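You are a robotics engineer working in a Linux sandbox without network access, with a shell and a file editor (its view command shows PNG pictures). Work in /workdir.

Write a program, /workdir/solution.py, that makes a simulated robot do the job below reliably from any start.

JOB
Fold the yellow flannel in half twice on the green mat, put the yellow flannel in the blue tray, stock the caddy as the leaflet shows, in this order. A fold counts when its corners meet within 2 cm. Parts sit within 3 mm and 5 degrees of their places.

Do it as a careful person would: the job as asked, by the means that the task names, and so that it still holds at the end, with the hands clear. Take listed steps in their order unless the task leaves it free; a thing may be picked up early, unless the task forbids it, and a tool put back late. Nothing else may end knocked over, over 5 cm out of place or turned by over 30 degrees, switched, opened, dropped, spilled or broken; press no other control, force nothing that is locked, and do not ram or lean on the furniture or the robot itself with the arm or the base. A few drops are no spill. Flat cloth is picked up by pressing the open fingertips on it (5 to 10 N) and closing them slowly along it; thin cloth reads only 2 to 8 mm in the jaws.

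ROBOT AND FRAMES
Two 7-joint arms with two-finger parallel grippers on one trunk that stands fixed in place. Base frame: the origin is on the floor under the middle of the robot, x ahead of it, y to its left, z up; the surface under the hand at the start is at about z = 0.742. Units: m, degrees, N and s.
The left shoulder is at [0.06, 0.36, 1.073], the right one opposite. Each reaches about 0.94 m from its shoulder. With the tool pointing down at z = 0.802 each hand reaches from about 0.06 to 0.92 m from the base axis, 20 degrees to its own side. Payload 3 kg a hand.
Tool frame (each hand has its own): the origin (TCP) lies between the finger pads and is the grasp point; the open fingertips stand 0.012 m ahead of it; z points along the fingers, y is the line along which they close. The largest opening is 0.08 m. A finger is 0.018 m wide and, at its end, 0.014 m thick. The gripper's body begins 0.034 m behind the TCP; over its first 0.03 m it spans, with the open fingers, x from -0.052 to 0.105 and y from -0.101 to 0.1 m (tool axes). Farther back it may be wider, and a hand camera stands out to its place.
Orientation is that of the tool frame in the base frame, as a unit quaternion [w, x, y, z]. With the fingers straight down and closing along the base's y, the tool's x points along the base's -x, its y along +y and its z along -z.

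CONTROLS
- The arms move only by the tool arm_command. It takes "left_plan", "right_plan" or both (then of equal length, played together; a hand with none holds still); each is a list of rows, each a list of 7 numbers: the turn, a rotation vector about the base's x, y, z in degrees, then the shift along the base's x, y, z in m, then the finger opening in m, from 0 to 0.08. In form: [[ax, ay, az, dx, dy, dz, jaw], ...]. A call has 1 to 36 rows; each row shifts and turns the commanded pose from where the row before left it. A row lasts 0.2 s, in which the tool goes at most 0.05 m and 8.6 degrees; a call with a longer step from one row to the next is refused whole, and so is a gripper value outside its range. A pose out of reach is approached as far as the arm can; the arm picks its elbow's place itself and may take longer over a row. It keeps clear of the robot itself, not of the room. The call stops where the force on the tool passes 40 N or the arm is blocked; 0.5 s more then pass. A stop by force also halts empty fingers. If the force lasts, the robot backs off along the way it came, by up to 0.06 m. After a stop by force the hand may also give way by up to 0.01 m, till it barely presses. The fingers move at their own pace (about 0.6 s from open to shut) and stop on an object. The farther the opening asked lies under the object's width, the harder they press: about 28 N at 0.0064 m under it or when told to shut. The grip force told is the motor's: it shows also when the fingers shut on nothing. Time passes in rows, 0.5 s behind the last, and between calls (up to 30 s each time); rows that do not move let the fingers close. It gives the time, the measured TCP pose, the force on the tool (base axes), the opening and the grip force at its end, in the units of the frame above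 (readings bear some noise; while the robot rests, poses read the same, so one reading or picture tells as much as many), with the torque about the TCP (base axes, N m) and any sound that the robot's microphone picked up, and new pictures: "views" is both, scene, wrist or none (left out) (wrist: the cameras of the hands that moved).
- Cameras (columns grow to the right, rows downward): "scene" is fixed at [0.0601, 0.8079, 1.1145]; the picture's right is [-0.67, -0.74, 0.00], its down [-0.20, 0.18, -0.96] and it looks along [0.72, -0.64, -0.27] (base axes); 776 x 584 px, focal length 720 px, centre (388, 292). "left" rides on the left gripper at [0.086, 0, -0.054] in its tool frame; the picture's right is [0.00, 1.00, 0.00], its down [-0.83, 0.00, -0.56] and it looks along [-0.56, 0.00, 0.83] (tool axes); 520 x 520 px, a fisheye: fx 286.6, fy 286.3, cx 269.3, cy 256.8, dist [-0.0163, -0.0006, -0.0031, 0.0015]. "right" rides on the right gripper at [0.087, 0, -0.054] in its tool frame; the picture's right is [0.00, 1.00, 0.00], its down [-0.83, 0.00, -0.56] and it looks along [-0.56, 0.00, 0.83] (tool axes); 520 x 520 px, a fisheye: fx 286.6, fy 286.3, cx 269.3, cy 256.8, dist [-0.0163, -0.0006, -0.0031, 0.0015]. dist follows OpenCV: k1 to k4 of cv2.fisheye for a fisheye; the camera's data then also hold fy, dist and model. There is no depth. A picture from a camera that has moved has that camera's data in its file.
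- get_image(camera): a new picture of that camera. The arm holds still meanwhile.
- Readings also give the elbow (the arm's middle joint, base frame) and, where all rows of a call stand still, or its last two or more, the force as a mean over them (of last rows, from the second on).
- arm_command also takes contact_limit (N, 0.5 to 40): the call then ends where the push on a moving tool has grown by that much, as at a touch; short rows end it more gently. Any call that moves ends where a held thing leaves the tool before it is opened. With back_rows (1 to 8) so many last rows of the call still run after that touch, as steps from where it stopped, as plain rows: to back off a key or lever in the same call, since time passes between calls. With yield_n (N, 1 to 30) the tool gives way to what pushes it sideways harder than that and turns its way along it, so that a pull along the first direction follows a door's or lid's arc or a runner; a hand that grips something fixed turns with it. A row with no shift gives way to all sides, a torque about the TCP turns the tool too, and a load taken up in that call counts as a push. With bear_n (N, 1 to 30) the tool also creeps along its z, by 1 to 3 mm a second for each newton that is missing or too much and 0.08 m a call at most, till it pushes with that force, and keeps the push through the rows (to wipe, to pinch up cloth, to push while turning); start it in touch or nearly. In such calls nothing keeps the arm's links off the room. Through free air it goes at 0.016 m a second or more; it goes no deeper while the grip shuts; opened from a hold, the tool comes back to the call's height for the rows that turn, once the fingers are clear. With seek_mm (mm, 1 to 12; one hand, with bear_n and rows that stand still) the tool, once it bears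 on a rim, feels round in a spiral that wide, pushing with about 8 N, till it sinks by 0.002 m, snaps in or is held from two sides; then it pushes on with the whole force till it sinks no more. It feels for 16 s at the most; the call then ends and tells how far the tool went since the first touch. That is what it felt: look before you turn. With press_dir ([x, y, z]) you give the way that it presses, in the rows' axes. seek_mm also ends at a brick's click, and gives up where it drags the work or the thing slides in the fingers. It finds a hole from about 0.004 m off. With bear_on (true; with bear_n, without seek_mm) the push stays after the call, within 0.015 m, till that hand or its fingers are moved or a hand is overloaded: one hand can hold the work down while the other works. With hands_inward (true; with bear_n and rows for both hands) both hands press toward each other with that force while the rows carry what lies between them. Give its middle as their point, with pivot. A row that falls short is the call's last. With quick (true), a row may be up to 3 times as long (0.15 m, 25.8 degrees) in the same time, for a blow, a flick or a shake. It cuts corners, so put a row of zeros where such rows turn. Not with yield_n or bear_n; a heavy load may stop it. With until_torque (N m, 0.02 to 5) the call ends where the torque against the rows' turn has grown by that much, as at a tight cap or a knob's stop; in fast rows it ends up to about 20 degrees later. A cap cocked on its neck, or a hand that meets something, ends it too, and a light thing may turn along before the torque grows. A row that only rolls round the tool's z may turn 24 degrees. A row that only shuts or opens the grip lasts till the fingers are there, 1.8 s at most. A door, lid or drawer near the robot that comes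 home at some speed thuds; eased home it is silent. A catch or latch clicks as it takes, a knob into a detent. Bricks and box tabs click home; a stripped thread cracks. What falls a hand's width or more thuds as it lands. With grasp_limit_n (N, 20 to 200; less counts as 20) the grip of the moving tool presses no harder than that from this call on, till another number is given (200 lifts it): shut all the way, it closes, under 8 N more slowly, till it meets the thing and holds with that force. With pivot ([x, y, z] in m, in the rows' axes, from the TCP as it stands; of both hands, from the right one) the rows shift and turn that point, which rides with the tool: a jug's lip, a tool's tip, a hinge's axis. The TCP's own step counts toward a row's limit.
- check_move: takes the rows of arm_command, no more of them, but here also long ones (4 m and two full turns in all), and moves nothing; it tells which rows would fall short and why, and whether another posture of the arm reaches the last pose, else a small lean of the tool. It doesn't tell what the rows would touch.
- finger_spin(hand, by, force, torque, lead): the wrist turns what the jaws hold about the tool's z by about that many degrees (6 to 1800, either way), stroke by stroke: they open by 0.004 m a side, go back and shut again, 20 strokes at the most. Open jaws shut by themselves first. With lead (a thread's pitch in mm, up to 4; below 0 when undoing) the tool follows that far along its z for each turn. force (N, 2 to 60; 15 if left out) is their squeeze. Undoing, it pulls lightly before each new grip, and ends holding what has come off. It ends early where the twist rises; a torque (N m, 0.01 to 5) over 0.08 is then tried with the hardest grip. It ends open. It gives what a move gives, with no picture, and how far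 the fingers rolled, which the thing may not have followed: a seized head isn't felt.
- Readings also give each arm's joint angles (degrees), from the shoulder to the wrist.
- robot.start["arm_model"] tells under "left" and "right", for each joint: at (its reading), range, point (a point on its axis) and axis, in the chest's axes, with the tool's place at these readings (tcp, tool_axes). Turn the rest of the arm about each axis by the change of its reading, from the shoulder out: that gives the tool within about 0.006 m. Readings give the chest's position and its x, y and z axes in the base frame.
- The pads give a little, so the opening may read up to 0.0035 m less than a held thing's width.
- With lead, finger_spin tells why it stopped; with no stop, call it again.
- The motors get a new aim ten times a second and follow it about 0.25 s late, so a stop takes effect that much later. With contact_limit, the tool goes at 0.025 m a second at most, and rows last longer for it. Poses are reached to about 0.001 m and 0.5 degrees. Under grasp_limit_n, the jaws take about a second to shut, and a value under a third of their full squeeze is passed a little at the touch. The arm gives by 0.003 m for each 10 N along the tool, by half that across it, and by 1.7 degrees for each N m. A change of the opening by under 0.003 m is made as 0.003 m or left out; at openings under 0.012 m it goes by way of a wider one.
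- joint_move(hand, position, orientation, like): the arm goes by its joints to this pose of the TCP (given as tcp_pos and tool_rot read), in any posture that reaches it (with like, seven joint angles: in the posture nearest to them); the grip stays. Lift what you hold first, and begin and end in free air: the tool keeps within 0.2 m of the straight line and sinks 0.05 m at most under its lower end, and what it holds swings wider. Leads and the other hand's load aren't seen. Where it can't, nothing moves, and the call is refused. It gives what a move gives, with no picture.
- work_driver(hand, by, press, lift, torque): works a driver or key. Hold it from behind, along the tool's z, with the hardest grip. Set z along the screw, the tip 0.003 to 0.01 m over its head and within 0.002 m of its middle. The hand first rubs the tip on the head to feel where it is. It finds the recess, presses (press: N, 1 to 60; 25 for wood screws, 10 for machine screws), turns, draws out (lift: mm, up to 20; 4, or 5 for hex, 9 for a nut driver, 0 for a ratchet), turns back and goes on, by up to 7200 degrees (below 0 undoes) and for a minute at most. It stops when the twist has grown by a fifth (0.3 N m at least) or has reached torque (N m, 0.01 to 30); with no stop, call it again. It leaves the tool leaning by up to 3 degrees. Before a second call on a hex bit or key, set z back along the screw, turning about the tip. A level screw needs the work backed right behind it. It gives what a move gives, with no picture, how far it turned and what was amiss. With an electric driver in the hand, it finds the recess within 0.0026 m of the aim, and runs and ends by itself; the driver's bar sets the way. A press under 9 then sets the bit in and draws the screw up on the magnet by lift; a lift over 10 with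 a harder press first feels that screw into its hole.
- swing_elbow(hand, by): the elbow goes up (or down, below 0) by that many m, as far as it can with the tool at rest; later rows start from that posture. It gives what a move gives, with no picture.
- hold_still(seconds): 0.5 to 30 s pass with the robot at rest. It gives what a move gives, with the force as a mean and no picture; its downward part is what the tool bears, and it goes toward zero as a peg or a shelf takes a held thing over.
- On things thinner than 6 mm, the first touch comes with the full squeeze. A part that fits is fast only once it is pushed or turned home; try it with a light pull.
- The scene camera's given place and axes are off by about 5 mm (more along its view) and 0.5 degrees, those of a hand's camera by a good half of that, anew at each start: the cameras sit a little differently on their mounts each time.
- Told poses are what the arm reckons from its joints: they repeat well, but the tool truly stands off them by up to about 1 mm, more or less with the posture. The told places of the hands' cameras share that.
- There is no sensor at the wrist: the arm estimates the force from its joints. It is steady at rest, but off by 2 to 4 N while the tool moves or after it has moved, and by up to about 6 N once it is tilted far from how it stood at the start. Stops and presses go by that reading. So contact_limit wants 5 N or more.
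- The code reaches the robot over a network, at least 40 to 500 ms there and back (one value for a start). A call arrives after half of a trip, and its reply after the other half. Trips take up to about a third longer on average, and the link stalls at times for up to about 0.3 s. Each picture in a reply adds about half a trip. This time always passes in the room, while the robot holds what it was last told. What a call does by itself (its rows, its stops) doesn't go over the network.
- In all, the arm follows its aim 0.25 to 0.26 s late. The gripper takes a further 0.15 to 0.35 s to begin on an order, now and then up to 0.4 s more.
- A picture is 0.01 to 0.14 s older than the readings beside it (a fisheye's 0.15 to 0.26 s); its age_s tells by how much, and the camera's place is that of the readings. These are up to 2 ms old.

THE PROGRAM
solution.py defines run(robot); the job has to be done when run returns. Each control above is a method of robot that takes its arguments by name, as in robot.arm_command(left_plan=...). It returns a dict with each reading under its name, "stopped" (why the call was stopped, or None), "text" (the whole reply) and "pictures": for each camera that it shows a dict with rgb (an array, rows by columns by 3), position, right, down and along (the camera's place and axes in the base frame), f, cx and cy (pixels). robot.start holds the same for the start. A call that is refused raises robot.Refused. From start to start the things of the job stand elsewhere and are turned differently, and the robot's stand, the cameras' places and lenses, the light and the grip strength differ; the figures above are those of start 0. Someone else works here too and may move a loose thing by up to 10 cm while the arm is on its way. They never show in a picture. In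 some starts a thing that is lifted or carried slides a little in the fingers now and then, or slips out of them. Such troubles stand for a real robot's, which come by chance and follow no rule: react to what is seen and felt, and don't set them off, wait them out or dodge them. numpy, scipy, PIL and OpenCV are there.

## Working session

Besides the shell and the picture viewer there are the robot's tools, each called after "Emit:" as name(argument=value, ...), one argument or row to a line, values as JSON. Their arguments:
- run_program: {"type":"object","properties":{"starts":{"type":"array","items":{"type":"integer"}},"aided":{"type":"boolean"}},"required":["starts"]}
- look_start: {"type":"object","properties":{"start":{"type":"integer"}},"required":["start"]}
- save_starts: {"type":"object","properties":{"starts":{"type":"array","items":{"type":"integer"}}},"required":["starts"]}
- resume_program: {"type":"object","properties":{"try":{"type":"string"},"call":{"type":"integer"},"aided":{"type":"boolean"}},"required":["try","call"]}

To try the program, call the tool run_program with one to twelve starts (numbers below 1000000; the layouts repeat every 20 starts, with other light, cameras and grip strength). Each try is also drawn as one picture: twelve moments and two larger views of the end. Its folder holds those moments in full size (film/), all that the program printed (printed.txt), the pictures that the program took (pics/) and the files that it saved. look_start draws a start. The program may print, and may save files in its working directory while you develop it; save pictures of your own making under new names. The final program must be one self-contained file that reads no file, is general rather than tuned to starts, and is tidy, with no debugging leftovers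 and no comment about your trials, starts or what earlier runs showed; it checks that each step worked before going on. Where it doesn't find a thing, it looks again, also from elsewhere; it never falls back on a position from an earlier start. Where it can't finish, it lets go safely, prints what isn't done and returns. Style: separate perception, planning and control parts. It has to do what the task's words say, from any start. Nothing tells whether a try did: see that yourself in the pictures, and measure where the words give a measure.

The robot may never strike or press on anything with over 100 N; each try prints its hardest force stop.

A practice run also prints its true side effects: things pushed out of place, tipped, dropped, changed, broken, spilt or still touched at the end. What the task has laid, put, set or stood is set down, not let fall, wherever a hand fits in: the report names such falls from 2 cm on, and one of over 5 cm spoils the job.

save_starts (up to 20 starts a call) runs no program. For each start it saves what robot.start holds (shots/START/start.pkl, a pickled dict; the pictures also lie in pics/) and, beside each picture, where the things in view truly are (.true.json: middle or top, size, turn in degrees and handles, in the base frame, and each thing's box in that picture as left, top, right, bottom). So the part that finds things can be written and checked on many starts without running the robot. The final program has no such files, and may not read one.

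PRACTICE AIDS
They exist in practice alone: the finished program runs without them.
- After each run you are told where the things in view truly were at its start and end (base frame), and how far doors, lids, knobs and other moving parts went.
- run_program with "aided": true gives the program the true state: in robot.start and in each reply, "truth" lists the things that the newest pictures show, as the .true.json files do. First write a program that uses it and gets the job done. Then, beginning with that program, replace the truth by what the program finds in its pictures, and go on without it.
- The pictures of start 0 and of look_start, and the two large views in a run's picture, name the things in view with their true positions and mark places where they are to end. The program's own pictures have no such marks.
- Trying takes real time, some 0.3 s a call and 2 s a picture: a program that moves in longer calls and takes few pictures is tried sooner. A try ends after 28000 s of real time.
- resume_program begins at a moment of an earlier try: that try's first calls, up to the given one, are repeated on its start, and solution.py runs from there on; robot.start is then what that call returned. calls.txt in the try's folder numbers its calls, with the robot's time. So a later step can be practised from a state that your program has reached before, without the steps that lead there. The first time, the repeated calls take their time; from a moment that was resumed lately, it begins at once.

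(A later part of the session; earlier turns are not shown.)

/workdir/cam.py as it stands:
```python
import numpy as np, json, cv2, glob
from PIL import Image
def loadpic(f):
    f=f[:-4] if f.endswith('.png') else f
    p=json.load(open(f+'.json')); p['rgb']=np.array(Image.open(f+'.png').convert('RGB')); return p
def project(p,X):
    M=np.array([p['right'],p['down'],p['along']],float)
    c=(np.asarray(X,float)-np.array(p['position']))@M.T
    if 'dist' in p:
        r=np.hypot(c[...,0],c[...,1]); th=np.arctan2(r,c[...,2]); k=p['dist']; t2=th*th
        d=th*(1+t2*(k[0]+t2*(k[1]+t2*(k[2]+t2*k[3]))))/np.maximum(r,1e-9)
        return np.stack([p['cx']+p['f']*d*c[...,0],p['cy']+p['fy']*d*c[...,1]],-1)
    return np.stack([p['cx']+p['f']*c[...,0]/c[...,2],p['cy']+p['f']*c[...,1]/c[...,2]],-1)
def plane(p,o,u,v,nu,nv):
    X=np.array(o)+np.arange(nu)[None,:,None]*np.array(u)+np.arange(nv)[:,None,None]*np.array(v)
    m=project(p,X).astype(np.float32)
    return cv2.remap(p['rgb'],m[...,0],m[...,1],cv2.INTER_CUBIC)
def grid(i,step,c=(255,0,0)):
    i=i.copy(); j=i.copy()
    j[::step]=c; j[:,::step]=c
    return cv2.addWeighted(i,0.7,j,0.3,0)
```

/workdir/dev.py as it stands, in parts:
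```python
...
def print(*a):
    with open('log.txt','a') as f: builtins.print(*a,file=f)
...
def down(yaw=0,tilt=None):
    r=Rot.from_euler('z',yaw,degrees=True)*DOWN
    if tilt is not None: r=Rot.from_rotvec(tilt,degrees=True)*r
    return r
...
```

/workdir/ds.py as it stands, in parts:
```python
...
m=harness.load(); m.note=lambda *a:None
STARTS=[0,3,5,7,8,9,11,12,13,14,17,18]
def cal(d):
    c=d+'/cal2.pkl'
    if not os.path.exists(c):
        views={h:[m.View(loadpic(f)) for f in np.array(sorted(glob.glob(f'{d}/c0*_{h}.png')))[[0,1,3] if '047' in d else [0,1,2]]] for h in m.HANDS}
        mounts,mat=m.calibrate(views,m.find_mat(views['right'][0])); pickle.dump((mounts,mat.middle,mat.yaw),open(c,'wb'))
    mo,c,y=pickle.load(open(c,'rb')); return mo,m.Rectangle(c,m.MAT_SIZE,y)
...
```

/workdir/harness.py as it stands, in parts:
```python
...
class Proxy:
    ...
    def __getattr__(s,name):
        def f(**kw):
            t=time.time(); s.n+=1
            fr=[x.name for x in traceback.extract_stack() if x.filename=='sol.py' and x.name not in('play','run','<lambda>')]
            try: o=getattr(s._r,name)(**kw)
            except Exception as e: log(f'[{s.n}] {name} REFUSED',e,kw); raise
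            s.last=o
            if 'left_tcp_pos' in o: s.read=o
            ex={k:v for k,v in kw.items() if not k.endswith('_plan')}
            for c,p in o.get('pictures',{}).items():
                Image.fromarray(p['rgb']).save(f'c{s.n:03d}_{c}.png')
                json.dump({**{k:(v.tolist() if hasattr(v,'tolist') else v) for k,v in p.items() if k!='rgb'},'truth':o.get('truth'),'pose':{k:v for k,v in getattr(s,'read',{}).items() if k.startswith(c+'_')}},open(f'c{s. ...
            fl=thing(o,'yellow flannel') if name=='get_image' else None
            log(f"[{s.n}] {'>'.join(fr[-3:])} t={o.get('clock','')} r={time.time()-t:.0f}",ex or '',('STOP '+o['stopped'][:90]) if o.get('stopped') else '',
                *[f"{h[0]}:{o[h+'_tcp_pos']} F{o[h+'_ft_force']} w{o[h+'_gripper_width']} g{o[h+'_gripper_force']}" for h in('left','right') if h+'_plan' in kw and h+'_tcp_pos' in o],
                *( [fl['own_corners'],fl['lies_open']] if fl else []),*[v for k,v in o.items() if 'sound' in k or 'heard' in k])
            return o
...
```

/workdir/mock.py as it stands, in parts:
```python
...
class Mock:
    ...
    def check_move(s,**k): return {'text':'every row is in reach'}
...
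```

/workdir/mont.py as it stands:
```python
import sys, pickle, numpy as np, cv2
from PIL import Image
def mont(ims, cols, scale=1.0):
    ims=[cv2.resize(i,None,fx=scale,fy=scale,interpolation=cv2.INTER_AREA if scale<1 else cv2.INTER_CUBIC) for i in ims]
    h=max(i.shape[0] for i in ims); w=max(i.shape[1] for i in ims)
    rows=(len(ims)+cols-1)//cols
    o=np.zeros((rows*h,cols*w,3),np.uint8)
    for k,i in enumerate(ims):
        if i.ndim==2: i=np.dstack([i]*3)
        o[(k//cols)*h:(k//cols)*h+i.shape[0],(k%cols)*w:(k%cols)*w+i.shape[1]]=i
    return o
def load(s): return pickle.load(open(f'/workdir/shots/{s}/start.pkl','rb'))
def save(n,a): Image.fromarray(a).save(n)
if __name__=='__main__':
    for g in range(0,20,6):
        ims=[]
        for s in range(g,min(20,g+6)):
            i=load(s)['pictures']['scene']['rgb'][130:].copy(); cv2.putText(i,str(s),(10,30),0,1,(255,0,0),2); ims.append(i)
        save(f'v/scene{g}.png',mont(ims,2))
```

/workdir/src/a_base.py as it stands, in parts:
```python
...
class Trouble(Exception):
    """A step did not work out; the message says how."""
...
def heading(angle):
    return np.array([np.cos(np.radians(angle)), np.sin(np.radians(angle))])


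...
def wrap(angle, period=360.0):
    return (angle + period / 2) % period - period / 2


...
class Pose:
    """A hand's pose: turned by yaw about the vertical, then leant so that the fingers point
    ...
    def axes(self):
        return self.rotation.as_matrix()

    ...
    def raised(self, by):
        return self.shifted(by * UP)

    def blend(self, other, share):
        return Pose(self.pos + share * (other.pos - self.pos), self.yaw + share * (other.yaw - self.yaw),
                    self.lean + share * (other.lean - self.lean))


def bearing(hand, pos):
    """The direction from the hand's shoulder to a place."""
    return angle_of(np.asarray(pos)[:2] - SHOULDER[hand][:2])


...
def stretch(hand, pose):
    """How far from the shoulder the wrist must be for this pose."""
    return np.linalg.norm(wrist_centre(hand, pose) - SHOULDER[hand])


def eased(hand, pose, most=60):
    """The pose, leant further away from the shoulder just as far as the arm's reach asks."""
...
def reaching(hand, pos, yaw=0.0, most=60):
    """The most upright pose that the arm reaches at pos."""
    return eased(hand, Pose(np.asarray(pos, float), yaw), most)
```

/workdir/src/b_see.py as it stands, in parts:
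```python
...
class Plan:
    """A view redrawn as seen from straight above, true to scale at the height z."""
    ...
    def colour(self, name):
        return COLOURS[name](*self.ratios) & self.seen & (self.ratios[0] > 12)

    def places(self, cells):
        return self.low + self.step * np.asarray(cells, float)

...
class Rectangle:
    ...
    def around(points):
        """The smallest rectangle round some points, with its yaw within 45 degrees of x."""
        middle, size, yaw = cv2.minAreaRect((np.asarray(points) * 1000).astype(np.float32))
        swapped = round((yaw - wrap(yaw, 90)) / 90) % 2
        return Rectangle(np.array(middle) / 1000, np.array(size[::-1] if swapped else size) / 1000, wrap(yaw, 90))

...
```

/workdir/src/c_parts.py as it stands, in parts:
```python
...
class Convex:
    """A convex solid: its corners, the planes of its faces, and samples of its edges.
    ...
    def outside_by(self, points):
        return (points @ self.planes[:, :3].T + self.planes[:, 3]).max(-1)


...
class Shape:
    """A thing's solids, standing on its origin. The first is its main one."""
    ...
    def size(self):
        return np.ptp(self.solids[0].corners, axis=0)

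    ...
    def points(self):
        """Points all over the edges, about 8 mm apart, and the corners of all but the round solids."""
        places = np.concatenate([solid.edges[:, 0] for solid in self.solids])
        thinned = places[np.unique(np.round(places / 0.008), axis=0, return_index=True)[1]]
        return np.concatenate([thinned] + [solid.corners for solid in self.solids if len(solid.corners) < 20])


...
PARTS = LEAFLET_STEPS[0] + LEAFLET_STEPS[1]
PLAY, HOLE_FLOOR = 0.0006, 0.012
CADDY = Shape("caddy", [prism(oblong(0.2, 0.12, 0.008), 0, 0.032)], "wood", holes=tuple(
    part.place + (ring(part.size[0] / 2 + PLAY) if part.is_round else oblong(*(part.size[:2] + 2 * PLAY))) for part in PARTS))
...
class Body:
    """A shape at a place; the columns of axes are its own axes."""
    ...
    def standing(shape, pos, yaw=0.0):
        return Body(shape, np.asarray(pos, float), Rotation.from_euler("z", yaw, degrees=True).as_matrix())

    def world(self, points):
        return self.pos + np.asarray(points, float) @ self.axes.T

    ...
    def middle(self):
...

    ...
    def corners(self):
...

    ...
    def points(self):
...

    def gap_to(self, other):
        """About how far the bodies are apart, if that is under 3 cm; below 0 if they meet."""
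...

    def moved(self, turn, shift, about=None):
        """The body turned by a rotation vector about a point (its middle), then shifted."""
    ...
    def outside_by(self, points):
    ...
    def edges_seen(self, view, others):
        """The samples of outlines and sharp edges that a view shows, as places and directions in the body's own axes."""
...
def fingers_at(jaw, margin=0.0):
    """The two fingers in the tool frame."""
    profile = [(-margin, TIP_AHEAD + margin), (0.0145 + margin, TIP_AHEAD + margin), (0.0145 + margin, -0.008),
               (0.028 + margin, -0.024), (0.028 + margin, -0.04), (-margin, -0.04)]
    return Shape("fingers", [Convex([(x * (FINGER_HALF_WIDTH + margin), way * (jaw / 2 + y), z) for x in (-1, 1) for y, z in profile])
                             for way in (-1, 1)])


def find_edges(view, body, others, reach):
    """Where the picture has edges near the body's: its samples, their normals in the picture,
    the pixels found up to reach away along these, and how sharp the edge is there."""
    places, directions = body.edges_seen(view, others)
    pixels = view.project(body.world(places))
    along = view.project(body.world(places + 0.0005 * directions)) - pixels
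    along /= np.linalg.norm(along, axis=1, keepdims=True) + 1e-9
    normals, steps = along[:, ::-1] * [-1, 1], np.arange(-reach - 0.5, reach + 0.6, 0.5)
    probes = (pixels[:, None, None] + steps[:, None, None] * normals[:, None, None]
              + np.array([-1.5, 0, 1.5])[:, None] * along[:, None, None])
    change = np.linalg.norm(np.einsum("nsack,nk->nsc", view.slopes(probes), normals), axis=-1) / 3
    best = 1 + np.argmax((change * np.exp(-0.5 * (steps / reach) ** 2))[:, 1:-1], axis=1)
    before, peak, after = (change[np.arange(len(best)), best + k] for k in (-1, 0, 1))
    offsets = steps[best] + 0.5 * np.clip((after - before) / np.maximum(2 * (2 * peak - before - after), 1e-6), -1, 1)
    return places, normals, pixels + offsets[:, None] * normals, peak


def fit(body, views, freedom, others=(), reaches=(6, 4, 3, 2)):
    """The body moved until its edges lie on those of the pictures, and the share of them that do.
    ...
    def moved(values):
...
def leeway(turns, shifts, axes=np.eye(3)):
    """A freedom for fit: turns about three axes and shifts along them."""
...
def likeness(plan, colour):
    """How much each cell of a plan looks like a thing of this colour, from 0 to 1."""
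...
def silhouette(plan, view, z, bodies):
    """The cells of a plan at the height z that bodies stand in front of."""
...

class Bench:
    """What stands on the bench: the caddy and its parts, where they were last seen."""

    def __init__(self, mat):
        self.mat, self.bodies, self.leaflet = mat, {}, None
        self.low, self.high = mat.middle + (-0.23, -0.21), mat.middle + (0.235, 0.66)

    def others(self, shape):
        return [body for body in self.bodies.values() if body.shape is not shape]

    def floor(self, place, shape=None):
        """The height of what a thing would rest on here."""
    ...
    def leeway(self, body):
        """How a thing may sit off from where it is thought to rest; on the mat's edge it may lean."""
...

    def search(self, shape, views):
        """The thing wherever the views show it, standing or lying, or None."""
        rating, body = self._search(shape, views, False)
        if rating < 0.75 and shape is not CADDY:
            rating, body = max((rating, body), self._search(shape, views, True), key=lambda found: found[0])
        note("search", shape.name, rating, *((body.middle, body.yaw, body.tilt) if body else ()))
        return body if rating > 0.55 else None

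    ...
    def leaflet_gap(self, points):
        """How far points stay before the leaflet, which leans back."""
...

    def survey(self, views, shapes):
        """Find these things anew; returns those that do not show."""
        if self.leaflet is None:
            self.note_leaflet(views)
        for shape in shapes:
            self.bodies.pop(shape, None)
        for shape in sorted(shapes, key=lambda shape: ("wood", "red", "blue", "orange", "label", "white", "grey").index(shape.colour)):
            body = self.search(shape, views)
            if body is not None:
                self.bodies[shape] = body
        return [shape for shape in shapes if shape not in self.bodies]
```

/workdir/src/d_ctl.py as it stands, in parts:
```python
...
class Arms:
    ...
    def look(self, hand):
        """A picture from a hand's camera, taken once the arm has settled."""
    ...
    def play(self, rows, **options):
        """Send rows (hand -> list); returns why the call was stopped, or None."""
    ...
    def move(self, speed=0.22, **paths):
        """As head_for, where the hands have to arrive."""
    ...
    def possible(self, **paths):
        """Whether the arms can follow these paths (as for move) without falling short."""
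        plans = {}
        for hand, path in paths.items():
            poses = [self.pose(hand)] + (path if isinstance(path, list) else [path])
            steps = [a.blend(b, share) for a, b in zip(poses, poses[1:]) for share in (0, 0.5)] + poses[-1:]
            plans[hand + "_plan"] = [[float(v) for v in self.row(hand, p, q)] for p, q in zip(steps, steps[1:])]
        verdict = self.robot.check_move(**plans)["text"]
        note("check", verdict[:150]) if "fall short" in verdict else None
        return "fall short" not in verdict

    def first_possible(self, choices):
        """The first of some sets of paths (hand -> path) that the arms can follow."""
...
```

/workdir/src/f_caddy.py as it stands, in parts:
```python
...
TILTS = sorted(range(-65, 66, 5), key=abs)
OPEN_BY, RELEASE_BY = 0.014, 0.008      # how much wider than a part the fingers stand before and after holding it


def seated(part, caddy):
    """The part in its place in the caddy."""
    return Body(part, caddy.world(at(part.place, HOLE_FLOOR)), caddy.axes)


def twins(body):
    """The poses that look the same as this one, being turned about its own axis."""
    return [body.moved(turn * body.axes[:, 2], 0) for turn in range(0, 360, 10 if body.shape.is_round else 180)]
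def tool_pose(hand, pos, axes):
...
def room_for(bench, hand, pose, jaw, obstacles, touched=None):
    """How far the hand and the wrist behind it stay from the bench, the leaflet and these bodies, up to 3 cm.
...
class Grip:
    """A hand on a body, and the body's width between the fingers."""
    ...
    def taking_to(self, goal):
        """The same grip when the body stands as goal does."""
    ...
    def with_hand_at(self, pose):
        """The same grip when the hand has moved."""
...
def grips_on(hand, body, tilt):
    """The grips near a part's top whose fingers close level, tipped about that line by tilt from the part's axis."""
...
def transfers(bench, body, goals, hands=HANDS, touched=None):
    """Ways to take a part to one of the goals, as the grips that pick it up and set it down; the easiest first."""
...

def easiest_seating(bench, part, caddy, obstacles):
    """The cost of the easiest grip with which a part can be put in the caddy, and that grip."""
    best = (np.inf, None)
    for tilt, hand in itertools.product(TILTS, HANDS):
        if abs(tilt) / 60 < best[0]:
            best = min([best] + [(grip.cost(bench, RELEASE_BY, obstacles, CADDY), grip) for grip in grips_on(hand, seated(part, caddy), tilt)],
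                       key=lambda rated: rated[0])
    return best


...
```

View /workdir/start0/pics/000_scene.png

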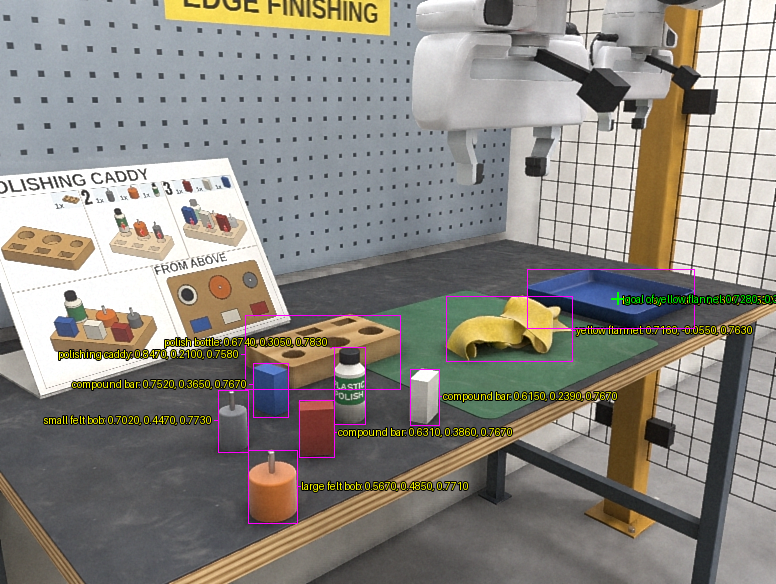

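```bash
cd /workdir; cp -r src src_059; python - <<'EOF'
import re
p='src/c_parts.py'; s=open(p).read()
old=s[s.index('    profile = [(-margin, TIP_AHEAD'):s.index('def find_edges')]
new='''    tip = [(y, z) for y in (-margin, 0.0145 + margin) for z in (TIP_AHEAD + margin, -0.008)]
    root = [(-margin, -0.008), (0.0145 + margin, -0.008), (0.028 + margin, -0.024), (0.028 + margin, -0.04), (-margin, -0.04)]
    return Shape("fingers", [Convex([(x * (FINGER_HALF_WIDTH + margin), way * (jaw / 2 + y), z) for x in (-1, 1) for y, z in profile])
                             for way in (-1, 1) for profile in (tip, root)])


'''
s=s.replace(old,new)
s=s.replace('''    def survey(self, views, shapes):''','''    def place_of(self, part):
        return seated(part, self.bodies[CADDY])

    def holds(self, part):
        """Whether the part was last seen in its place in the caddy."""
        return np.linalg.norm(self.bodies[part].middle - self.place_of(part).middle) < 0.003

    def loose(self):
        return [self.bodies[part] for part in PARTS if not self.holds(part)]

    def check(self, view, held=None):
        """Make sure that what the view should show nearby is still where it was."""
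        for body in self.bodies.values():
            others = self.others(body.shape) + ([held] if held else [])
            if np.linalg.norm(body.middle - view.position) < 0.35 and len(body.edges_seen(view, others)[0]) > 45:
                seen, share = fit(body, [view], self.leeway(body), others)
                note("check", body.shape.name, share, np.linalg.norm(seen.middle - body.middle))
                if share < 0.3:
                    raise Trouble(f"the {body.shape.name} is not where it was")

    def refit(self, body, view, held=None):
        """The body's place, corrected by a close view."""
        body, share = fit(body, [view], self.leeway(body), self.others(body.shape) + ([held] if held else []), (8, 6, 4, 3, 2))
        note("refit", body.shape.name, share, body.pos, body.yaw, body.tilt)
        if share < 0.4:
            raise Trouble(f"the {body.shape.name} is not where it was")
        self.bodies[body.shape] = body
        return body

    def survey(self, views, shapes):''')
s=s.replace('''class Bench:
''','''def seated(part, caddy):
    """The part in its place in the caddy."""
    return Body(part, caddy.world(at(part.place, HOLE_FLOOR)), caddy.axes)


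class Bench:
''')
s=s.replace('''            body = self.search(shape, views)
            if body is not None:''','''            body = self.find_seated(shape, views) or self.search(shape, views)
            if body is not None:''')
s=s.replace('''    def search(self, shape, views):''','''    def find_seated(self, part, views):
        """The part in its place, if the views show it there, else None."""
        if part is CADDY or CADDY not in self.bodies:
            return None
        place = self.place_of(part)
        body, share = fit(place, views, leeway((0, 0, 0), (0.0007, 0.0007, 0.003)), self.others(part))
        note("seated", part.name, share, body.middle - place.middle, self.colour_share(body, views))
        fits = share > 0.55 and np.linalg.norm(body.middle - place.middle) < 0.003 and self.colour_share(body, views) > 0.15
        return place if fits else None

    def colour_share(self, body, views):
        """How much of the body's silhouette has its colour."""
        shown, z = [[0]], body.middle[2]
        for view in views:
            plan = Plan(view, body.middle[:2] - 0.15, body.middle[:2] + 0.15, z, 0.002)
            shown.append(likeness(plan, body.shape.colour)[silhouette(plan, view, z, [body]) & plan.seen])
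        return np.concatenate(shown).mean()

    def search(self, shape, views):''')
open(p,'w').write(s)

p='src/f_caddy.py'; s=open(p).read()
s=s.replace('''def seated(part, caddy):
    """The part in its place in the caddy."""
    return Body(part, caddy.world(at(part.place, HOLE_FLOOR)), caddy.axes)


''','')
old=s[s.index('def easiest_seating'):]
new='''def can_be_seated(bench, part, caddy, obstacles, limit):
    """Whether some grip puts the part in its place at a cost under the limit."""
    return any(grip.cost(bench, RELEASE_BY, obstacles, CADDY) < limit for tilt in TILTS if abs(tilt) / 60 < limit
               for hand in HANDS for grip in grips_on(hand, seated(part, caddy), tilt))


def can_be_stocked(bench, caddy, parts, limit):
    """Whether the hands could put these parts in, one after the other, if the caddy stood so."""
    return all(can_be_seated(bench, part, caddy, [caddy] + [seated(other, caddy) for other in PARTS if other not in parts[k:]], limit)
               for k, part in reversed(list(enumerate(parts))))


def caddy_grips(hand, caddy):
    """Grips on the wood between two holes, with a fingertip in each."""
    webs = (((0.0, -0.0115), 0.0257, 0), ((-0.0371, 0.022), 0.0328, 90), ((0.0387, 0.022), 0.0363, 90),
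            ((-0.033, -0.036), 0.0288, 90), ((0.033, -0.036), 0.0288, 90))
    for (place, width, across), flip, tilt in itertools.product(webs, (0, 180), range(-45, 46, 5)):
        own = Pose(at(place, CADDY.size[2] + 0.001), across + flip, tilt * heading(across + flip))
        yield Grip(hand, tool_pose(hand, caddy.world(own.pos), caddy.axes @ own.axes), caddy, width)


def caddy_shift(bench):
    """The least shift that lets the hands reach all empty places in the caddy, as its stages and the parts in their way."""
    caddy, loose = bench.bodies[CADDY], bench.loose()
    home, ways = bearing("left", caddy.pos) + 180, []
    for far, aside, turn in itertools.product((0.025, 0.045, 0.07, 0.1, 0.14), (0, -40, 40, -80, 80), (0, -27, 27, -60, 60)):
        stages = [caddy.moved([0, 0, share * turn], at(share * far * heading(home + aside), 0)) for share in np.linspace(0.2, 1, 5)]
        if all(bench.leaflet_gap(stage.points) > min(bench.leaflet_gap(caddy.points), 0.01) - 0.002 for stage in stages):
            blocking = [body for body in loose if min(body.gap_to(stage) for stage in stages) < 0.012]
            ways.append((far + abs(turn) / 1200 + abs(aside) / 8000 + 0.05 * len(blocking), stages, blocking))
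    for _, stages, blocking in sorted(ways, key=lambda way: way[0]):
        if can_be_stocked(bench, stages[-1], [body.shape for body in loose], EASY):
            return stages, blocking
    raise Trouble("the caddy's places are out of reach")


def free_stands(bench, body, beyond, reserved=()):
    """The part standing, turned every way, on roomy spots near it that lie left of the line y = beyond."""
    spots = np.moveaxis(np.mgrid[bench.low[0] + 0.09:0.77:0.01, beyond:bench.high[1] - 0.09:0.01], 0, -1).reshape(-1, 2)
    taken = np.concatenate([other.points[:, :2] for other in [*bench.others(body.shape), *reserved]])
    cost = (10 * np.maximum(0.11 - spatial.distance.cdist(spots, taken).min(1), 0) + np.linalg.norm(spots - body.middle[:2], axis=1)
            + (np.abs(bench.mat.outside_by(spots)) < 0.035))
    for _ in range(2):
        spot = spots[np.argmin(cost)]
        cost += np.linalg.norm(spots - spot, axis=1) < 0.07
        yield from (Body.standing(body.shape, at(spot, bench.floor(spot)), yaw) for yaw in range(0, 360, 20))


def crossing(start, goal, height):
    """A path that rises, crosses at this height and comes down."""
    return [start.raised(height - start.pos[2]), goal.raised(height - goal.pos[2]), goal]


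def carrying_path(bench, grip, goal):
    """The lowest crossing on which neither the hand nor the part in it comes near anything."""
    others, least = bench.others(grip.body.shape), max(grip.pose.pos[2] + 0.015, goal.pos[2])
    count = int(np.linalg.norm(goal.pos - grip.pose.pos) / 0.012 + abs(goal.yaw - grip.pose.yaw) / 6) + 5
    for height in np.arange(least, least + 0.13, 0.01):
        path = crossing(grip.pose, goal, height)
        grips = (grip.with_hand_at(path[0].blend(path[1], share)) for share in np.linspace(0, 1, count))
        if all(room_for(bench, grip.hand, moving.pose, grip.width, others, CADDY) > 0.012
               and moving.body.points[:, 2].min() > MAT_Z + 0.01
               and all(moving.body.gap_to(other) > (0.006 if other.shape is CADDY else 0.012) for other in others) for moving in grips):
            break
    return path

'''
s=s.replace(old,new)
s=s.replace('''OPEN_BY, RELEASE_BY = 0.014, 0.008      # how much wider than a part the fingers stand before and after holding it
''','''OPEN_BY, RELEASE_BY = 0.014, 0.008      # how much wider than a part the fingers stand before and after holding it
EASY, BEARABLE = 1.0, 1.25              # limits for a pose's awkwardness
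''')
open(p,'w').write(s)
EOF
cat > src/g_stock.py <<'EOF'

# ======================================================================================
# Control: the caddy
# ======================================================================================

PARKED = {"left": Pose(np.array([0.48, 0.45, 1.03])), "right": Pose(np.array([0.48, -0.4, 1.03]))}
TRAVEL_Z = BENCH_Z + 0.18
HOVER = 0.029       # a part hangs this far over its seat while it is lined up


class Stocker:
    """Moves the caddy and its parts."""

    def __init__(self, arms, mat):
        self.arms, self.bench = arms, Bench(mat)
        self.origin = None      # the grip with which the thing in hand was picked up

    # ---- moving empty hands and looking

    def way_to(self, hand, goal):
        start = self.arms.pose(hand)
        return [start.raised(max(TRAVEL_Z - start.pos[2], 0)), goal.raised(max(TRAVEL_Z - goal.pos[2], 0)), goal]

    def park(self, *hands):
        for hand in hands:
            if np.linalg.norm(self.arms.pose(hand).pos - PARKED[hand].pos) > 0.02:
                self.arms.move(**{hand: [eased(hand, pose) for pose in self.way_to(hand, PARKED[hand])]})

    def travel(self, hand, goal):
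        self.park(*(other for other in HANDS if other != hand))
        self.arms.move(**{hand: self.way_to(hand, goal)})

    def survey(self):
        """Find the caddy and all parts anew, from more and more sides until all show."""
        missing, views = [CADDY, *PARTS], []
        self.arms.jaw["left"] = JAW_MAX
        for x, aside, z, yaw in ((0.6, 0.4, 1.06, 0), (0.68, 0.3, 1.0, 0), (0.72, 0.5, 0.98, -50), (0.62, 0.1, 1.02, 0),
                                 (0.74, 0.25, 0.98, -110), (0.76, 0.35, 0.96, 60)):
            self.travel("left", reaching("left", (x, self.bench.mat.middle[1] + aside, z), yaw))
            views.append(self.arms.look("left"))
            if len(views) > 1:
                missing = self.bench.survey(views[-2:], missing)
                if not missing:
                    return
        raise Trouble(f"the {missing[0].name} is nowhere to be seen")

    # ---- taking and setting down

    def lower(self, hand, depth):
        """Go straight down by depth at most, until something is touched; returns how far the hand went."""
        start, count = self.arms.pose(hand).pos[2], int(np.ceil(depth / 0.004))
        self.arms.play({hand: [[0, 0, 0, 0, 0, -depth / count, self.arms.jaw[hand]]] * count}, contact_limit=7)
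        return start - self.arms.pose(hand).pos[2]

    def in_hand(self, grip):
        return self.arms.jaw[grip.hand] == 0 and abs(self.arms.width(grip.hand) - grip.width + 0.001) < 0.0045

    def choose(self, ways):
        """The first of some (cost, pick, place) that the arm can follow."""
        for _, pick, place in ways[:12]:
            if self.arms.possible(**{pick.hand: self.way_to(pick.hand, pick.pose)
                                     + crossing(pick.pose, place.pose, max(pick.pose.pos[2], place.pose.pos[2]) + 0.06)}):
                note("chose", _, pick.hand, pick.pose.yaw, pick.pose.lean, place.pose.yaw, place.pose.lean)
                return pick, place
        return None

    def take(self, grip, open_by=OPEN_BY):
        """Make sure from close by where the thing is, and grip it."""
        arms, hand = self.arms, grip.hand
        arms.jaw[hand] = grip.width + open_by
        self.travel(hand, grip.pose.raised(0.06))
        view = arms.look(hand)
        grip = grip.taking_to(self.bench.refit(grip.body, view))
        self.bench.check(view)
        gap = np.clip(grip.body.corners[:, 2].max() + 0.018 - grip.pose.pos[2], 0.016, 0.06)
        arms.move(speed=0.1, **{hand: [grip.pose.raised(0.06), grip.pose.raised(gap)]})
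        if self.lower(hand, gap) < gap - 0.003:
            raise Trouble(f"the fingers ran into something at the {grip.body.shape.name}")
        arms.grip(**{hand: 0.0})
        if not self.in_hand(grip):
            arms.grip(**{hand: grip.width + open_by})
            raise Trouble(f"the fingers missed the {grip.body.shape.name}")
        pose = arms.pose(hand)
        squeezed = pose.axes[:, 1] * ((pose.pos - grip.pose.pos) @ pose.axes[:, 1])
        self.origin = replace(grip, pose=pose, body=grip.body.moved([0, 0, 0], squeezed))
        return self.origin

    def carry(self, grip, goal):
        """Take the held part to where the hand has the pose goal."""
        hand = grip.hand
        self.arms.move(speed=0.13, **{hand: carrying_path(self.bench, grip.with_hand_at(self.arms.pose(hand)), goal)})
        if not self.in_hand(grip):
            raise Trouble(f"the {grip.body.shape.name} slipped out of the fingers")
        return grip.with_hand_at(self.arms.pose(hand))

    def release(self, grip):
        """Ease off, open the fingers and draw them up."""
        arms, hand = self.arms, grip.hand
        arms.play({hand: [[0, 0, 0, 0, 0, 0.0005, 0.0], [0] * 6 + [grip.width + RELEASE_BY]]})
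        self.origin = None
        arms.move(speed=0.1, **{hand: arms.pose(hand).raised(0.06)})

    def set_down(self, grip, place):
        """Carry the held part to a free place and stand it there."""
        self.carry(grip, place.pose.raised(0.018))
        self.lower(grip.hand, 0.024)
        self.release(grip)
        self.bench.bodies[grip.body.shape] = place.body

    def put_back(self):
        """After a mishap: set down what the hand still holds where it came from."""
        grip = self.origin
        if grip is not None and self.in_hand(grip):
            try:
                return self.set_down(grip, grip) if grip.body.shape is not CADDY else self.release(grip)
            except Trouble:
                if self.in_hand(grip):
                    self.lower(grip.hand, 0.14)
                    self.release(grip)
        self.origin = None

    def stand_aside(self, body, beyond, reserved=()):
        """Stand a part on a roomy spot; says whether there was a way to."""
        way = self.choose(transfers(self.bench, body, list(free_stands(self.bench, body, beyond, reserved))))
        note("STAGE aside", body.shape.name, way is not None)
        if way is not None:
            grip = self.take(way[0])
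            self.set_down(grip, grip.taking_to(way[1].body))
            self.bench.refit(way[1].body, self.arms.look(grip.hand))
        return way is not None

    # ---- the caddy

    def line_up(self, grip, place):
        """See the held part and its hole in one picture, and move the hand until the one hangs over the other."""
        arms, bench, hand, part = self.arms, self.bench, grip.hand, grip.body.shape
        for _ in range(4):
            view, grip = arms.look(hand), grip.with_hand_at(arms.pose(hand))
            held, share = fit(grip.body, [view], leeway((0, 1.5, 0), (0.003, 0.002, 0.003), grip.pose.axes), bench.others(part))
            note("held", share, (held.middle - grip.body.middle) @ grip.pose.axes, held.tilt)
            if share < 0.3:
                raise Trouble(f"the {part.name} has slid in the fingers")
            bench.refit(bench.bodies[CADDY], view, held)
            grip, seat = replace(grip, body=held), bench.place_of(part)
            turn = 0 if part.is_round else wrap(seat.yaw - held.yaw, 180)
            tip = np.degrees(np.cross(held.axes[:, 2], UP)) * (held.tilt > 2.5)
            goal = held.moved(tip + turn * UP, seat.pos + HOVER * UP - held.pos, held.pos)
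            off = np.linalg.norm((goal.pos - held.pos)[:2])
            note("off", goal.pos - held.pos, turn, tip)
            if off < 0.0004 and abs(turn) < 0.8 and not tip.any():
                break
            arms.move(speed=0.04, **{hand: grip.taking_to(goal).pose})
        return grip.with_hand_at(arms.pose(hand))

    def insert(self, grip, place):
        """Put the held part into its hole."""
        arms, hand, part = self.arms, grip.hand, grip.body.shape
        grip = self.carry(grip, place.pose.raised(HOVER))
        for feel in (False, True, True):
            grip = self.line_up(grip, place)
            depth = grip.body.pos[2] - self.bench.place_of(part).pos[2]
            self.lower(hand, depth + 0.006)
            if feel and grip.pose.pos[2] - arms.pose(hand).pos[2] < depth - 0.004:
                arms.play({hand: [[0] * 7] * 10}, bear_n=9, seek_mm=3, press_dir=DOWN)
                self.lower(hand, depth + 0.006 - grip.pose.pos[2] + arms.pose(hand).pos[2])
            note("STAGE sank", part.name, grip.pose.pos[2] - arms.pose(hand).pos[2], depth)
            if grip.pose.pos[2] - arms.pose(hand).pos[2] > depth - 0.004:
                break
            arms.move(speed=0.04, **{hand: replace(arms.pose(hand), pos=at(arms.pose(hand).pos, grip.pose.pos[2]))})
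        else:
            raise Trouble(f"the {part.name} does not go into its hole")
        self.release(grip)
        view = arms.look(hand)
        self.bench.bodies[part] = self.bench.place_of(part)
        self.bench.refit(self.bench.bodies[CADDY], view)
        if self.bench.find_seated(part, [view]) is None:
            raise Trouble(f"the {part.name} does not sit in its place")
        self.bench.bodies[part] = self.bench.place_of(part)

    def draw_caddy_near(self):
        """Shift the caddy just so far that the hands reach all its places."""
        arms, bench = self.arms, self.bench
        stages, blocking = caddy_shift(bench)
        note("STAGE shift", stages[-1].pos - bench.bodies[CADDY].pos, stages[-1].yaw - bench.bodies[CADDY].yaw, len(blocking))
        for body in blocking:
            if not self.stand_aside(body, self.free_from, stages):
                raise Trouble(f"the {body.shape.name} is in the caddy's way")
        picks = [(grip.cost(bench, 0.007, bench.bodies.values(), CADDY) + 8 * np.linalg.norm((grip.pose.pos - grip.body.pos)[:2]), grip)
                 for grip in caddy_grips("left", bench.bodies[CADDY])]
        ways = [(cost + max(grip.taking_to(stage).cost(bench, 0.007, bench.loose()) for stage in stages), grip, grip.taking_to(stages[-1]))
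                for cost, grip in picks if cost < np.inf]
        way = self.choose(sorted((way for way in ways if way[0] < np.inf), key=lambda way: way[0]))
        if way is None:
            return self.make_room(bench.bodies[CADDY], stages)
        grip = self.take(way[0], 0.007)
        arms.move(speed=0.05, left=[grip.pose.raised(0.005), grip.taking_to(stages[-1]).pose.raised(0.005)])
        self.lower("left", 0.009)
        self.release(grip)
        self.survey()

    def make_room(self, around, reserved=()):
        """Stand the loose part aside that is nearest to a body and has not been yet."""
        for body in sorted(self.bench.loose(), key=lambda body: np.linalg.norm(body.middle - around.middle)):
            if body.shape not in self.stood_aside or body.tilt > 20:
                self.stood_aside.append(body.shape)
                if self.stand_aside(body, self.free_from, reserved):
                    return
        self.stood_aside.clear()
        raise Trouble(f"the hands find no room at the {around.shape.name}")

    def stock_next(self):
        """One step toward the stocked caddy."""
        bench = self.bench
        body, caddy = bench.loose()[0], bench.bodies[CADDY]
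        if not can_be_stocked(bench, caddy, [loose.shape for loose in bench.loose()], BEARABLE):
            return self.draw_caddy_near()
        seat = bench.place_of(body.shape)
        way = self.choose(transfers(bench, body, twins(seat), touched=CADDY)) if body.tilt < 20 else None
        if way is not None:
            grip = self.take(way[0])
            self.insert(grip, grip.taking_to(way[1].body))
        else:
            self.make_room(body if can_be_seated(bench, body.shape, caddy, bench.others(body.shape), BEARABLE + 0.2) else seat)

    def work(self, step, done):
        """Repeat a step until a fresh survey shows that all is done; after a mishap, survey again."""
        fresh, mishaps = False, 0
        for _ in range(40):
            if not fresh:
                self.survey()
            if done():
                return
            try:
                step()
                fresh = not done()
            except Trouble as trouble:
                note("mishap", trouble)
                self.put_back()
                fresh, mishaps = False, mishaps + 1
                if mishaps > 8:
                    raise
        raise Trouble("the parts do not stay where they are put")

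    def stock(self):
        self.free_from, self.stood_aside = self.bench.mat.middle[1] + FREE_FROM, []
        self.work(self.stock_next, lambda: not self.bench.loose())


FREE_FROM = 0.0

EOF
python - <<'EOF'
p='/workdir/src/d_ctl.py'; s=open(p).read()
s=s.replace('''        verdict = self.robot.check_move(**plans)["text"]
''','''        try:
            verdict = self.robot.check_move(**plans)["text"]
        except self.robot.Refused:
            return False
''')
open(p,'w').write(s)
p='/workdir/harness.py'; s=open(p).read()
s=s.replace('''F{o[h+'_ft_force']} w''','''F{o[h+'_ft_force']} T{o[h+'_torque']} w''')
open(p,'w').write(s)
EOF
cat > t_plan.py <<'EOF'
from ds import *
import time,sys
from multiprocessing import Pool
def one(s):
    d=f'runs/047_start{s}'; V=[view(d,n) for n in (28,31)]; B=m.Bench(cal(d)[1]); out=[]; t=time.time()
    B.survey(V,(m.CADDY,)+m.PARTS); c=B.bodies[m.CADDY]; t=time.time()
    ok=m.can_be_stocked(B,c,list(m.PARTS),m.BEARABLE); out.append(f'ok={ok} {time.time()-t:.0f}s')
    if not ok:
        try:
            st,bl=m.caddy_shift(B); out.append(f'shift {np.round(st[-1].pos-c.pos,3)[:2]} {m.wrap(st[-1].yaw-c.yaw):.0f} {[b.shape.name for b in bl]} {time.time()-t:.0f}s')
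            B.bodies[m.CADDY]=st[-1]
            for b in bl: B.bodies[b.shape]=m.transfers(B,b,list(m.free_stands(B,b,B.mat.middle[1],st)))[0][2].body
        except m.Trouble as e: return f'{s} {e}'
    for p in m.PARTS:
        t=time.time(); w=m.transfers(B,B.bodies[p],m.twins(B.place_of(p)),touched=m.CADDY)
        if w:
            co,a,b=w[0]; path=m.carrying_path(B,a,b.pose.raised(m.HOVER))
            out.append(f'{p.name[:4]} {co:.2f} {a.hand[0]} {np.linalg.norm(a.pose.lean):.0f} h{1000*(path[0].pos[2]-a.pose.pos[2]):.0f} {time.time()-t:.0f}s')
        else: out.append(f'{p.name[:4]} NONE {time.time()-t:.0f}s')
        B.bodies[p]=B.place_of(p)
    return f'{s} '+' | '.join(out)
if __name__=='__main__':
    cv2.setNumThreads(1)
    for x in Pool(2).imap(one,STARTS): print(x,flush=True)
EOF
OMP_NUM_THREADS=1 timeout 570 python t_plan.py
```

```text
0 ok=False 0s | shift [-0.044  0.009] 0 [] 1s | grey 0.09 l 0 h71 1s | oran 0.14 l 0 h102 1s | bott 0.09 l 0 h73 1s | red  0.28 l 5 h91 0s | whit 0.73 l 5 h92 0s | blue 1.02 l 10 h93 0s
3 ok=False 0s | shift [-0.068  0.018] 0 ['blue bar'] 4s | grey 0.85 l 15 h41 1s | oran 0.05 l 0 h41 1s | bott 0.84 l 25 h39 1s | red  1.56 l 25 h81 0s | whit 0.91 l 10 h91 0s | blue 0.63 l 0 h39 0s
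5 ok=True 0s | grey 0.36 l 10 h102 1s | oran 1.01 l 15 h52 1s | bott 0.84 l 20 h41 1s | red  0.06 l 0 h42 0s | whit 0.66 l 0 h41 0s | blue 0.77 l 5 h81 0s
7 ok=True 0s | grey NONE 0s | oran 0.35 l 5 h71 1s | bott 0.07 l 0 h41 0s | red  0.09 l 0 h111 0s | whit 0.57 l 0 h41 0s | blue 0.62 l 0 h51 0s
8 ok=True 0s | grey 0.68 l 20 h72 1s | oran 0.24 l 5 h71 1s | bott 0.05 l 0 h41 0s | red  0.31 l 0 h42 0s | whit 2.57 l 25 h111 0s | blue 0.78 l 0 h51 0s
9 ok=False 0s | shift [-0.025  0.002] -60 [] 2s | grey 0.05 l 0 h71 1s | oran 0.08 l 0 h41 0s | bott 0.10 l 0 h41 0s | red  1.47 l 15 h91 0s | whit 1.47 l 15 h111 1s | blue 1.01 l 10 h111 0s
11 ok=False 0s | shift [-0.025  0.003] -60 [] 2s | grey 0.14 l 0 h41 0s | oran 0.11 l 0 h41 1s | bott 0.10 l 0 h92 1s | red  0.67 l 15 h91 0s | whit 0.88 l 10 h91 0s | blue 0.87 l 10 h112 0s
12 ok=False 0s | shift [-0.045 -0.007] 0 [] 1s | grey 0.54 l 5 h41 1s | oran 0.17 l 0 h41 1s | bott 0.14 l 5 h41 0s | red  1.56 l 25 h91 0s | whit 1.21 l 15 h91 0s | blue 0.86 l 5 h111 0s
13 ok=False 0s | shift [-0.045  0.002] 27 [] 2s | grey 0.03 l 0 h72 0s | oran 0.18 l 5 h41 0s | bott 0.85 l 20 h91 1s | red  0.28 l 0 h41 0s | whit 0.63 l 0 h51 0s | blue 1.16 l 15 h81 0s
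14 ok=True 0s | grey 0.84 l 20 h41 1s | oran 0.02 l 0 h71 0s | bott 0.06 l 0 h41 0s | red  1.85 l 25 h61 0s | whit 1.05 l 10 h111 0s | blue 0.86 l 2 h41 0s
17 ok=True 0s | grey 0.51 l 15 h81 1s | oran 0.61 l 15 h51 1s | bott 0.60 l 11 h71 1s | red  0.05 l 0 h71 0s | whit 0.53 l 0 h41 0s | blue NONE 0s
18 ok=False 0s | shift [-0.02   0.015] 27 [] 1s | grey 0.01 l 0 h41 0s | oran 0.18 l 5 h41 0s | bott 0.67 l 20 h41 1s | red  0.17 l 0 h71 0s | whit 0.72 l 4 h91 0s | blue 0.91 l 10 h81 0s
```

```bash
cd /workdir; cat > t_plan2.py <<'EOF'
from ds import *
def parts(B,g,ob,open_by,touched=None):
    pose=g.pose; palm, fingers = m.Body(m.PALM, pose.pos, pose.axes), m.Body(m.fingers_at(round(g.width+open_by, 3)), pose.pos, pose.axes)
    o={'leafP':B.leaflet_gap(palm.points),'leafF':B.leaflet_gap(fingers.points)}
    for b in ob:
        o['P '+b.shape.name]=palm.gap_to(b)
        if b.shape is not touched: o['F '+b.shape.name]=fingers.gap_to(b)
    return f'yaw {pose.yaw:.0f} lean {np.round(pose.lean)} st {m.stretch(g.hand,pose):.3f} room {m.room_for(B,g.hand,pose,g.width+open_by,ob,touched):.4f} '+' '.join(f'{k}:{v*1000:.1f}' for k,v in o.items() if v<0.014)
for s,name in ((7,'grey bob'),(17,'blue bar'),(8,'white bar'),(14,'red bar'),(7,'white bar'),(7,'blue bar'),(5,'orange bob')):
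    d=f'runs/047_start{s}'; V=[view(d,n) for n in (28,31)]; B=m.Bench(cal(d)[1]); B.survey(V,(m.CADDY,)+m.PARTS)
    for p in m.PARTS:
        if p.name==name: break
        B.bodies[p]=B.place_of(p)
    b=B.bodies[p]; ob=B.others(p); print(s,name,np.round(b.pos,3),round(b.yaw),'caddy',np.round(B.bodies[m.CADDY].pos,3),round(B.bodies[m.CADDY].yaw))
    w=m.transfers(B,b,m.twins(B.place_of(p)),touched=m.CADDY)
    if w: print('  pick',parts(B,w[0][1],ob,m.OPEN_BY)); print('  place',parts(B,w[0][2],ob,m.RELEASE_BY,m.CADDY))
    G=[g for t in m.TILTS for h in m.HANDS for g in m.grips_on(h,b,t) if m.stretch(h,g.pose)<0.71]
    G.sort(key=lambda g:(g.cost(B,m.OPEN_BY,ob),-m.room_for(B,g.hand,g.pose,g.width+m.OPEN_BY,ob)))
    for g in G[:3]: print('  best pick',g.hand,round(g.cost(B,m.OPEN_BY,ob),2),parts(B,g,ob,m.OPEN_BY))
EOF
OMP_NUM_THREADS=1 timeout 570 python t_plan2.py
```

```text
7 grey bob [0.942 0.242 0.74 ] 0 caddy [0.822 0.228 0.74 ] -77
17 blue bar [0.956 0.318 0.74 ] 2 caddy [0.848 0.315 0.74 ] -90
8 white bar [0.899 0.421 0.74 ] 140 caddy [0.823 0.238 0.74 ] -69
  pick yaw -40 lean [ 19. -16.] st 0.706 room 0.0078 leafP:13.1 leafF:7.8
  place yaw -69 lean [  9. -24.] st 0.621 room 0.0066 F orange bob:6.6 P bottle:7.0
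  best pick left 1.19 yaw -40 lean [ 31. -26.] st 0.688 room 0.0071 leafF:8.1
  best pick left 1.19 yaw -40 lean [ 27. -22.] st 0.693 room 0.0079 leafF:7.9
  best pick left 1.36 yaw -40 lean [ 23. -19.] st 0.699 room 0.0078 leafF:7.8
14 red bar [0.674 0.142 0.74 ] 108 caddy [0.828 0.246 0.74 ] 9
  pick yaw -72 lean [  8. -24.] st 0.528 room 0.0048 F blue bar:13.3 P white bar:4.8
  place yaw 9 lean [25.  3.] st 0.696 room 0.0131 F grey bob:13.1
  best pick left 0.1 yaw 18 lean [0. 0.] st 0.569 room 0.0269 
  best pick left 0.13 yaw -72 lean [0. 0.] st 0.569 room 0.0140 
  best pick left 0.18 yaw 18 lean [5. 2.] st 0.556 room 0.0266 
7 white bar [0.71  0.234 0.74 ] 107 caddy [0.822 0.228 0.74 ] -77
  pick yaw 17 lean [0. 0.] st 0.579 room 0.0300 
  place yaw 13 lean [ 0. -0.] st 0.655 room 0.0067 F red bar:6.7
  best pick left 0.07 yaw 17 lean [0. 0.] st 0.579 room 0.0300 
  best pick left 0.15 yaw 17 lean [5. 1.] st 0.565 room 0.0270 
  best pick left 0.15 yaw 17 lean [-5. -1.] st 0.595 room 0.0250 
7 blue bar [0.624 0.231 0.74 ] 87 caddy [0.822 0.228 0.74 ] -77
  pick yaw -3 lean [0. 0.] st 0.497 room 0.0300 
  place yaw 13 lean [ 0. -0.] st 0.631 room 0.0050 P bottle:5.0 F white bar:6.7
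  best pick left 0.03 yaw -3 lean [0. 0.] st 0.497 room 0.0300 
  best pick left 0.11 yaw -3 lean [-5.  0.] st 0.514 room 0.0300 
  best pick left 0.11 yaw -3 lean [ 5. -0.] st 0.481 room 0.0300 
5 orange bob [0.682 0.304 0.74 ] 0 caddy [0.815 0.106 0.741] -121
  pick yaw 50 lean [10. 11.] st 0.519 room 0.0155 
  place yaw -41 lean [ 11. -10.] st 0.690 room 0.0090 P grey bob:9.0 F grey bob:9.6
  best pick left 0.06 yaw 20 lean [0. 0.] st 0.544 room 0.0180 
  best pick left 0.09 yaw -40 lean [0. 0.] st 0.544 room 0.0159 
  best pick left 0.09 yaw 30 lean [0. 0.] st 0.544 room 0.0259 
```

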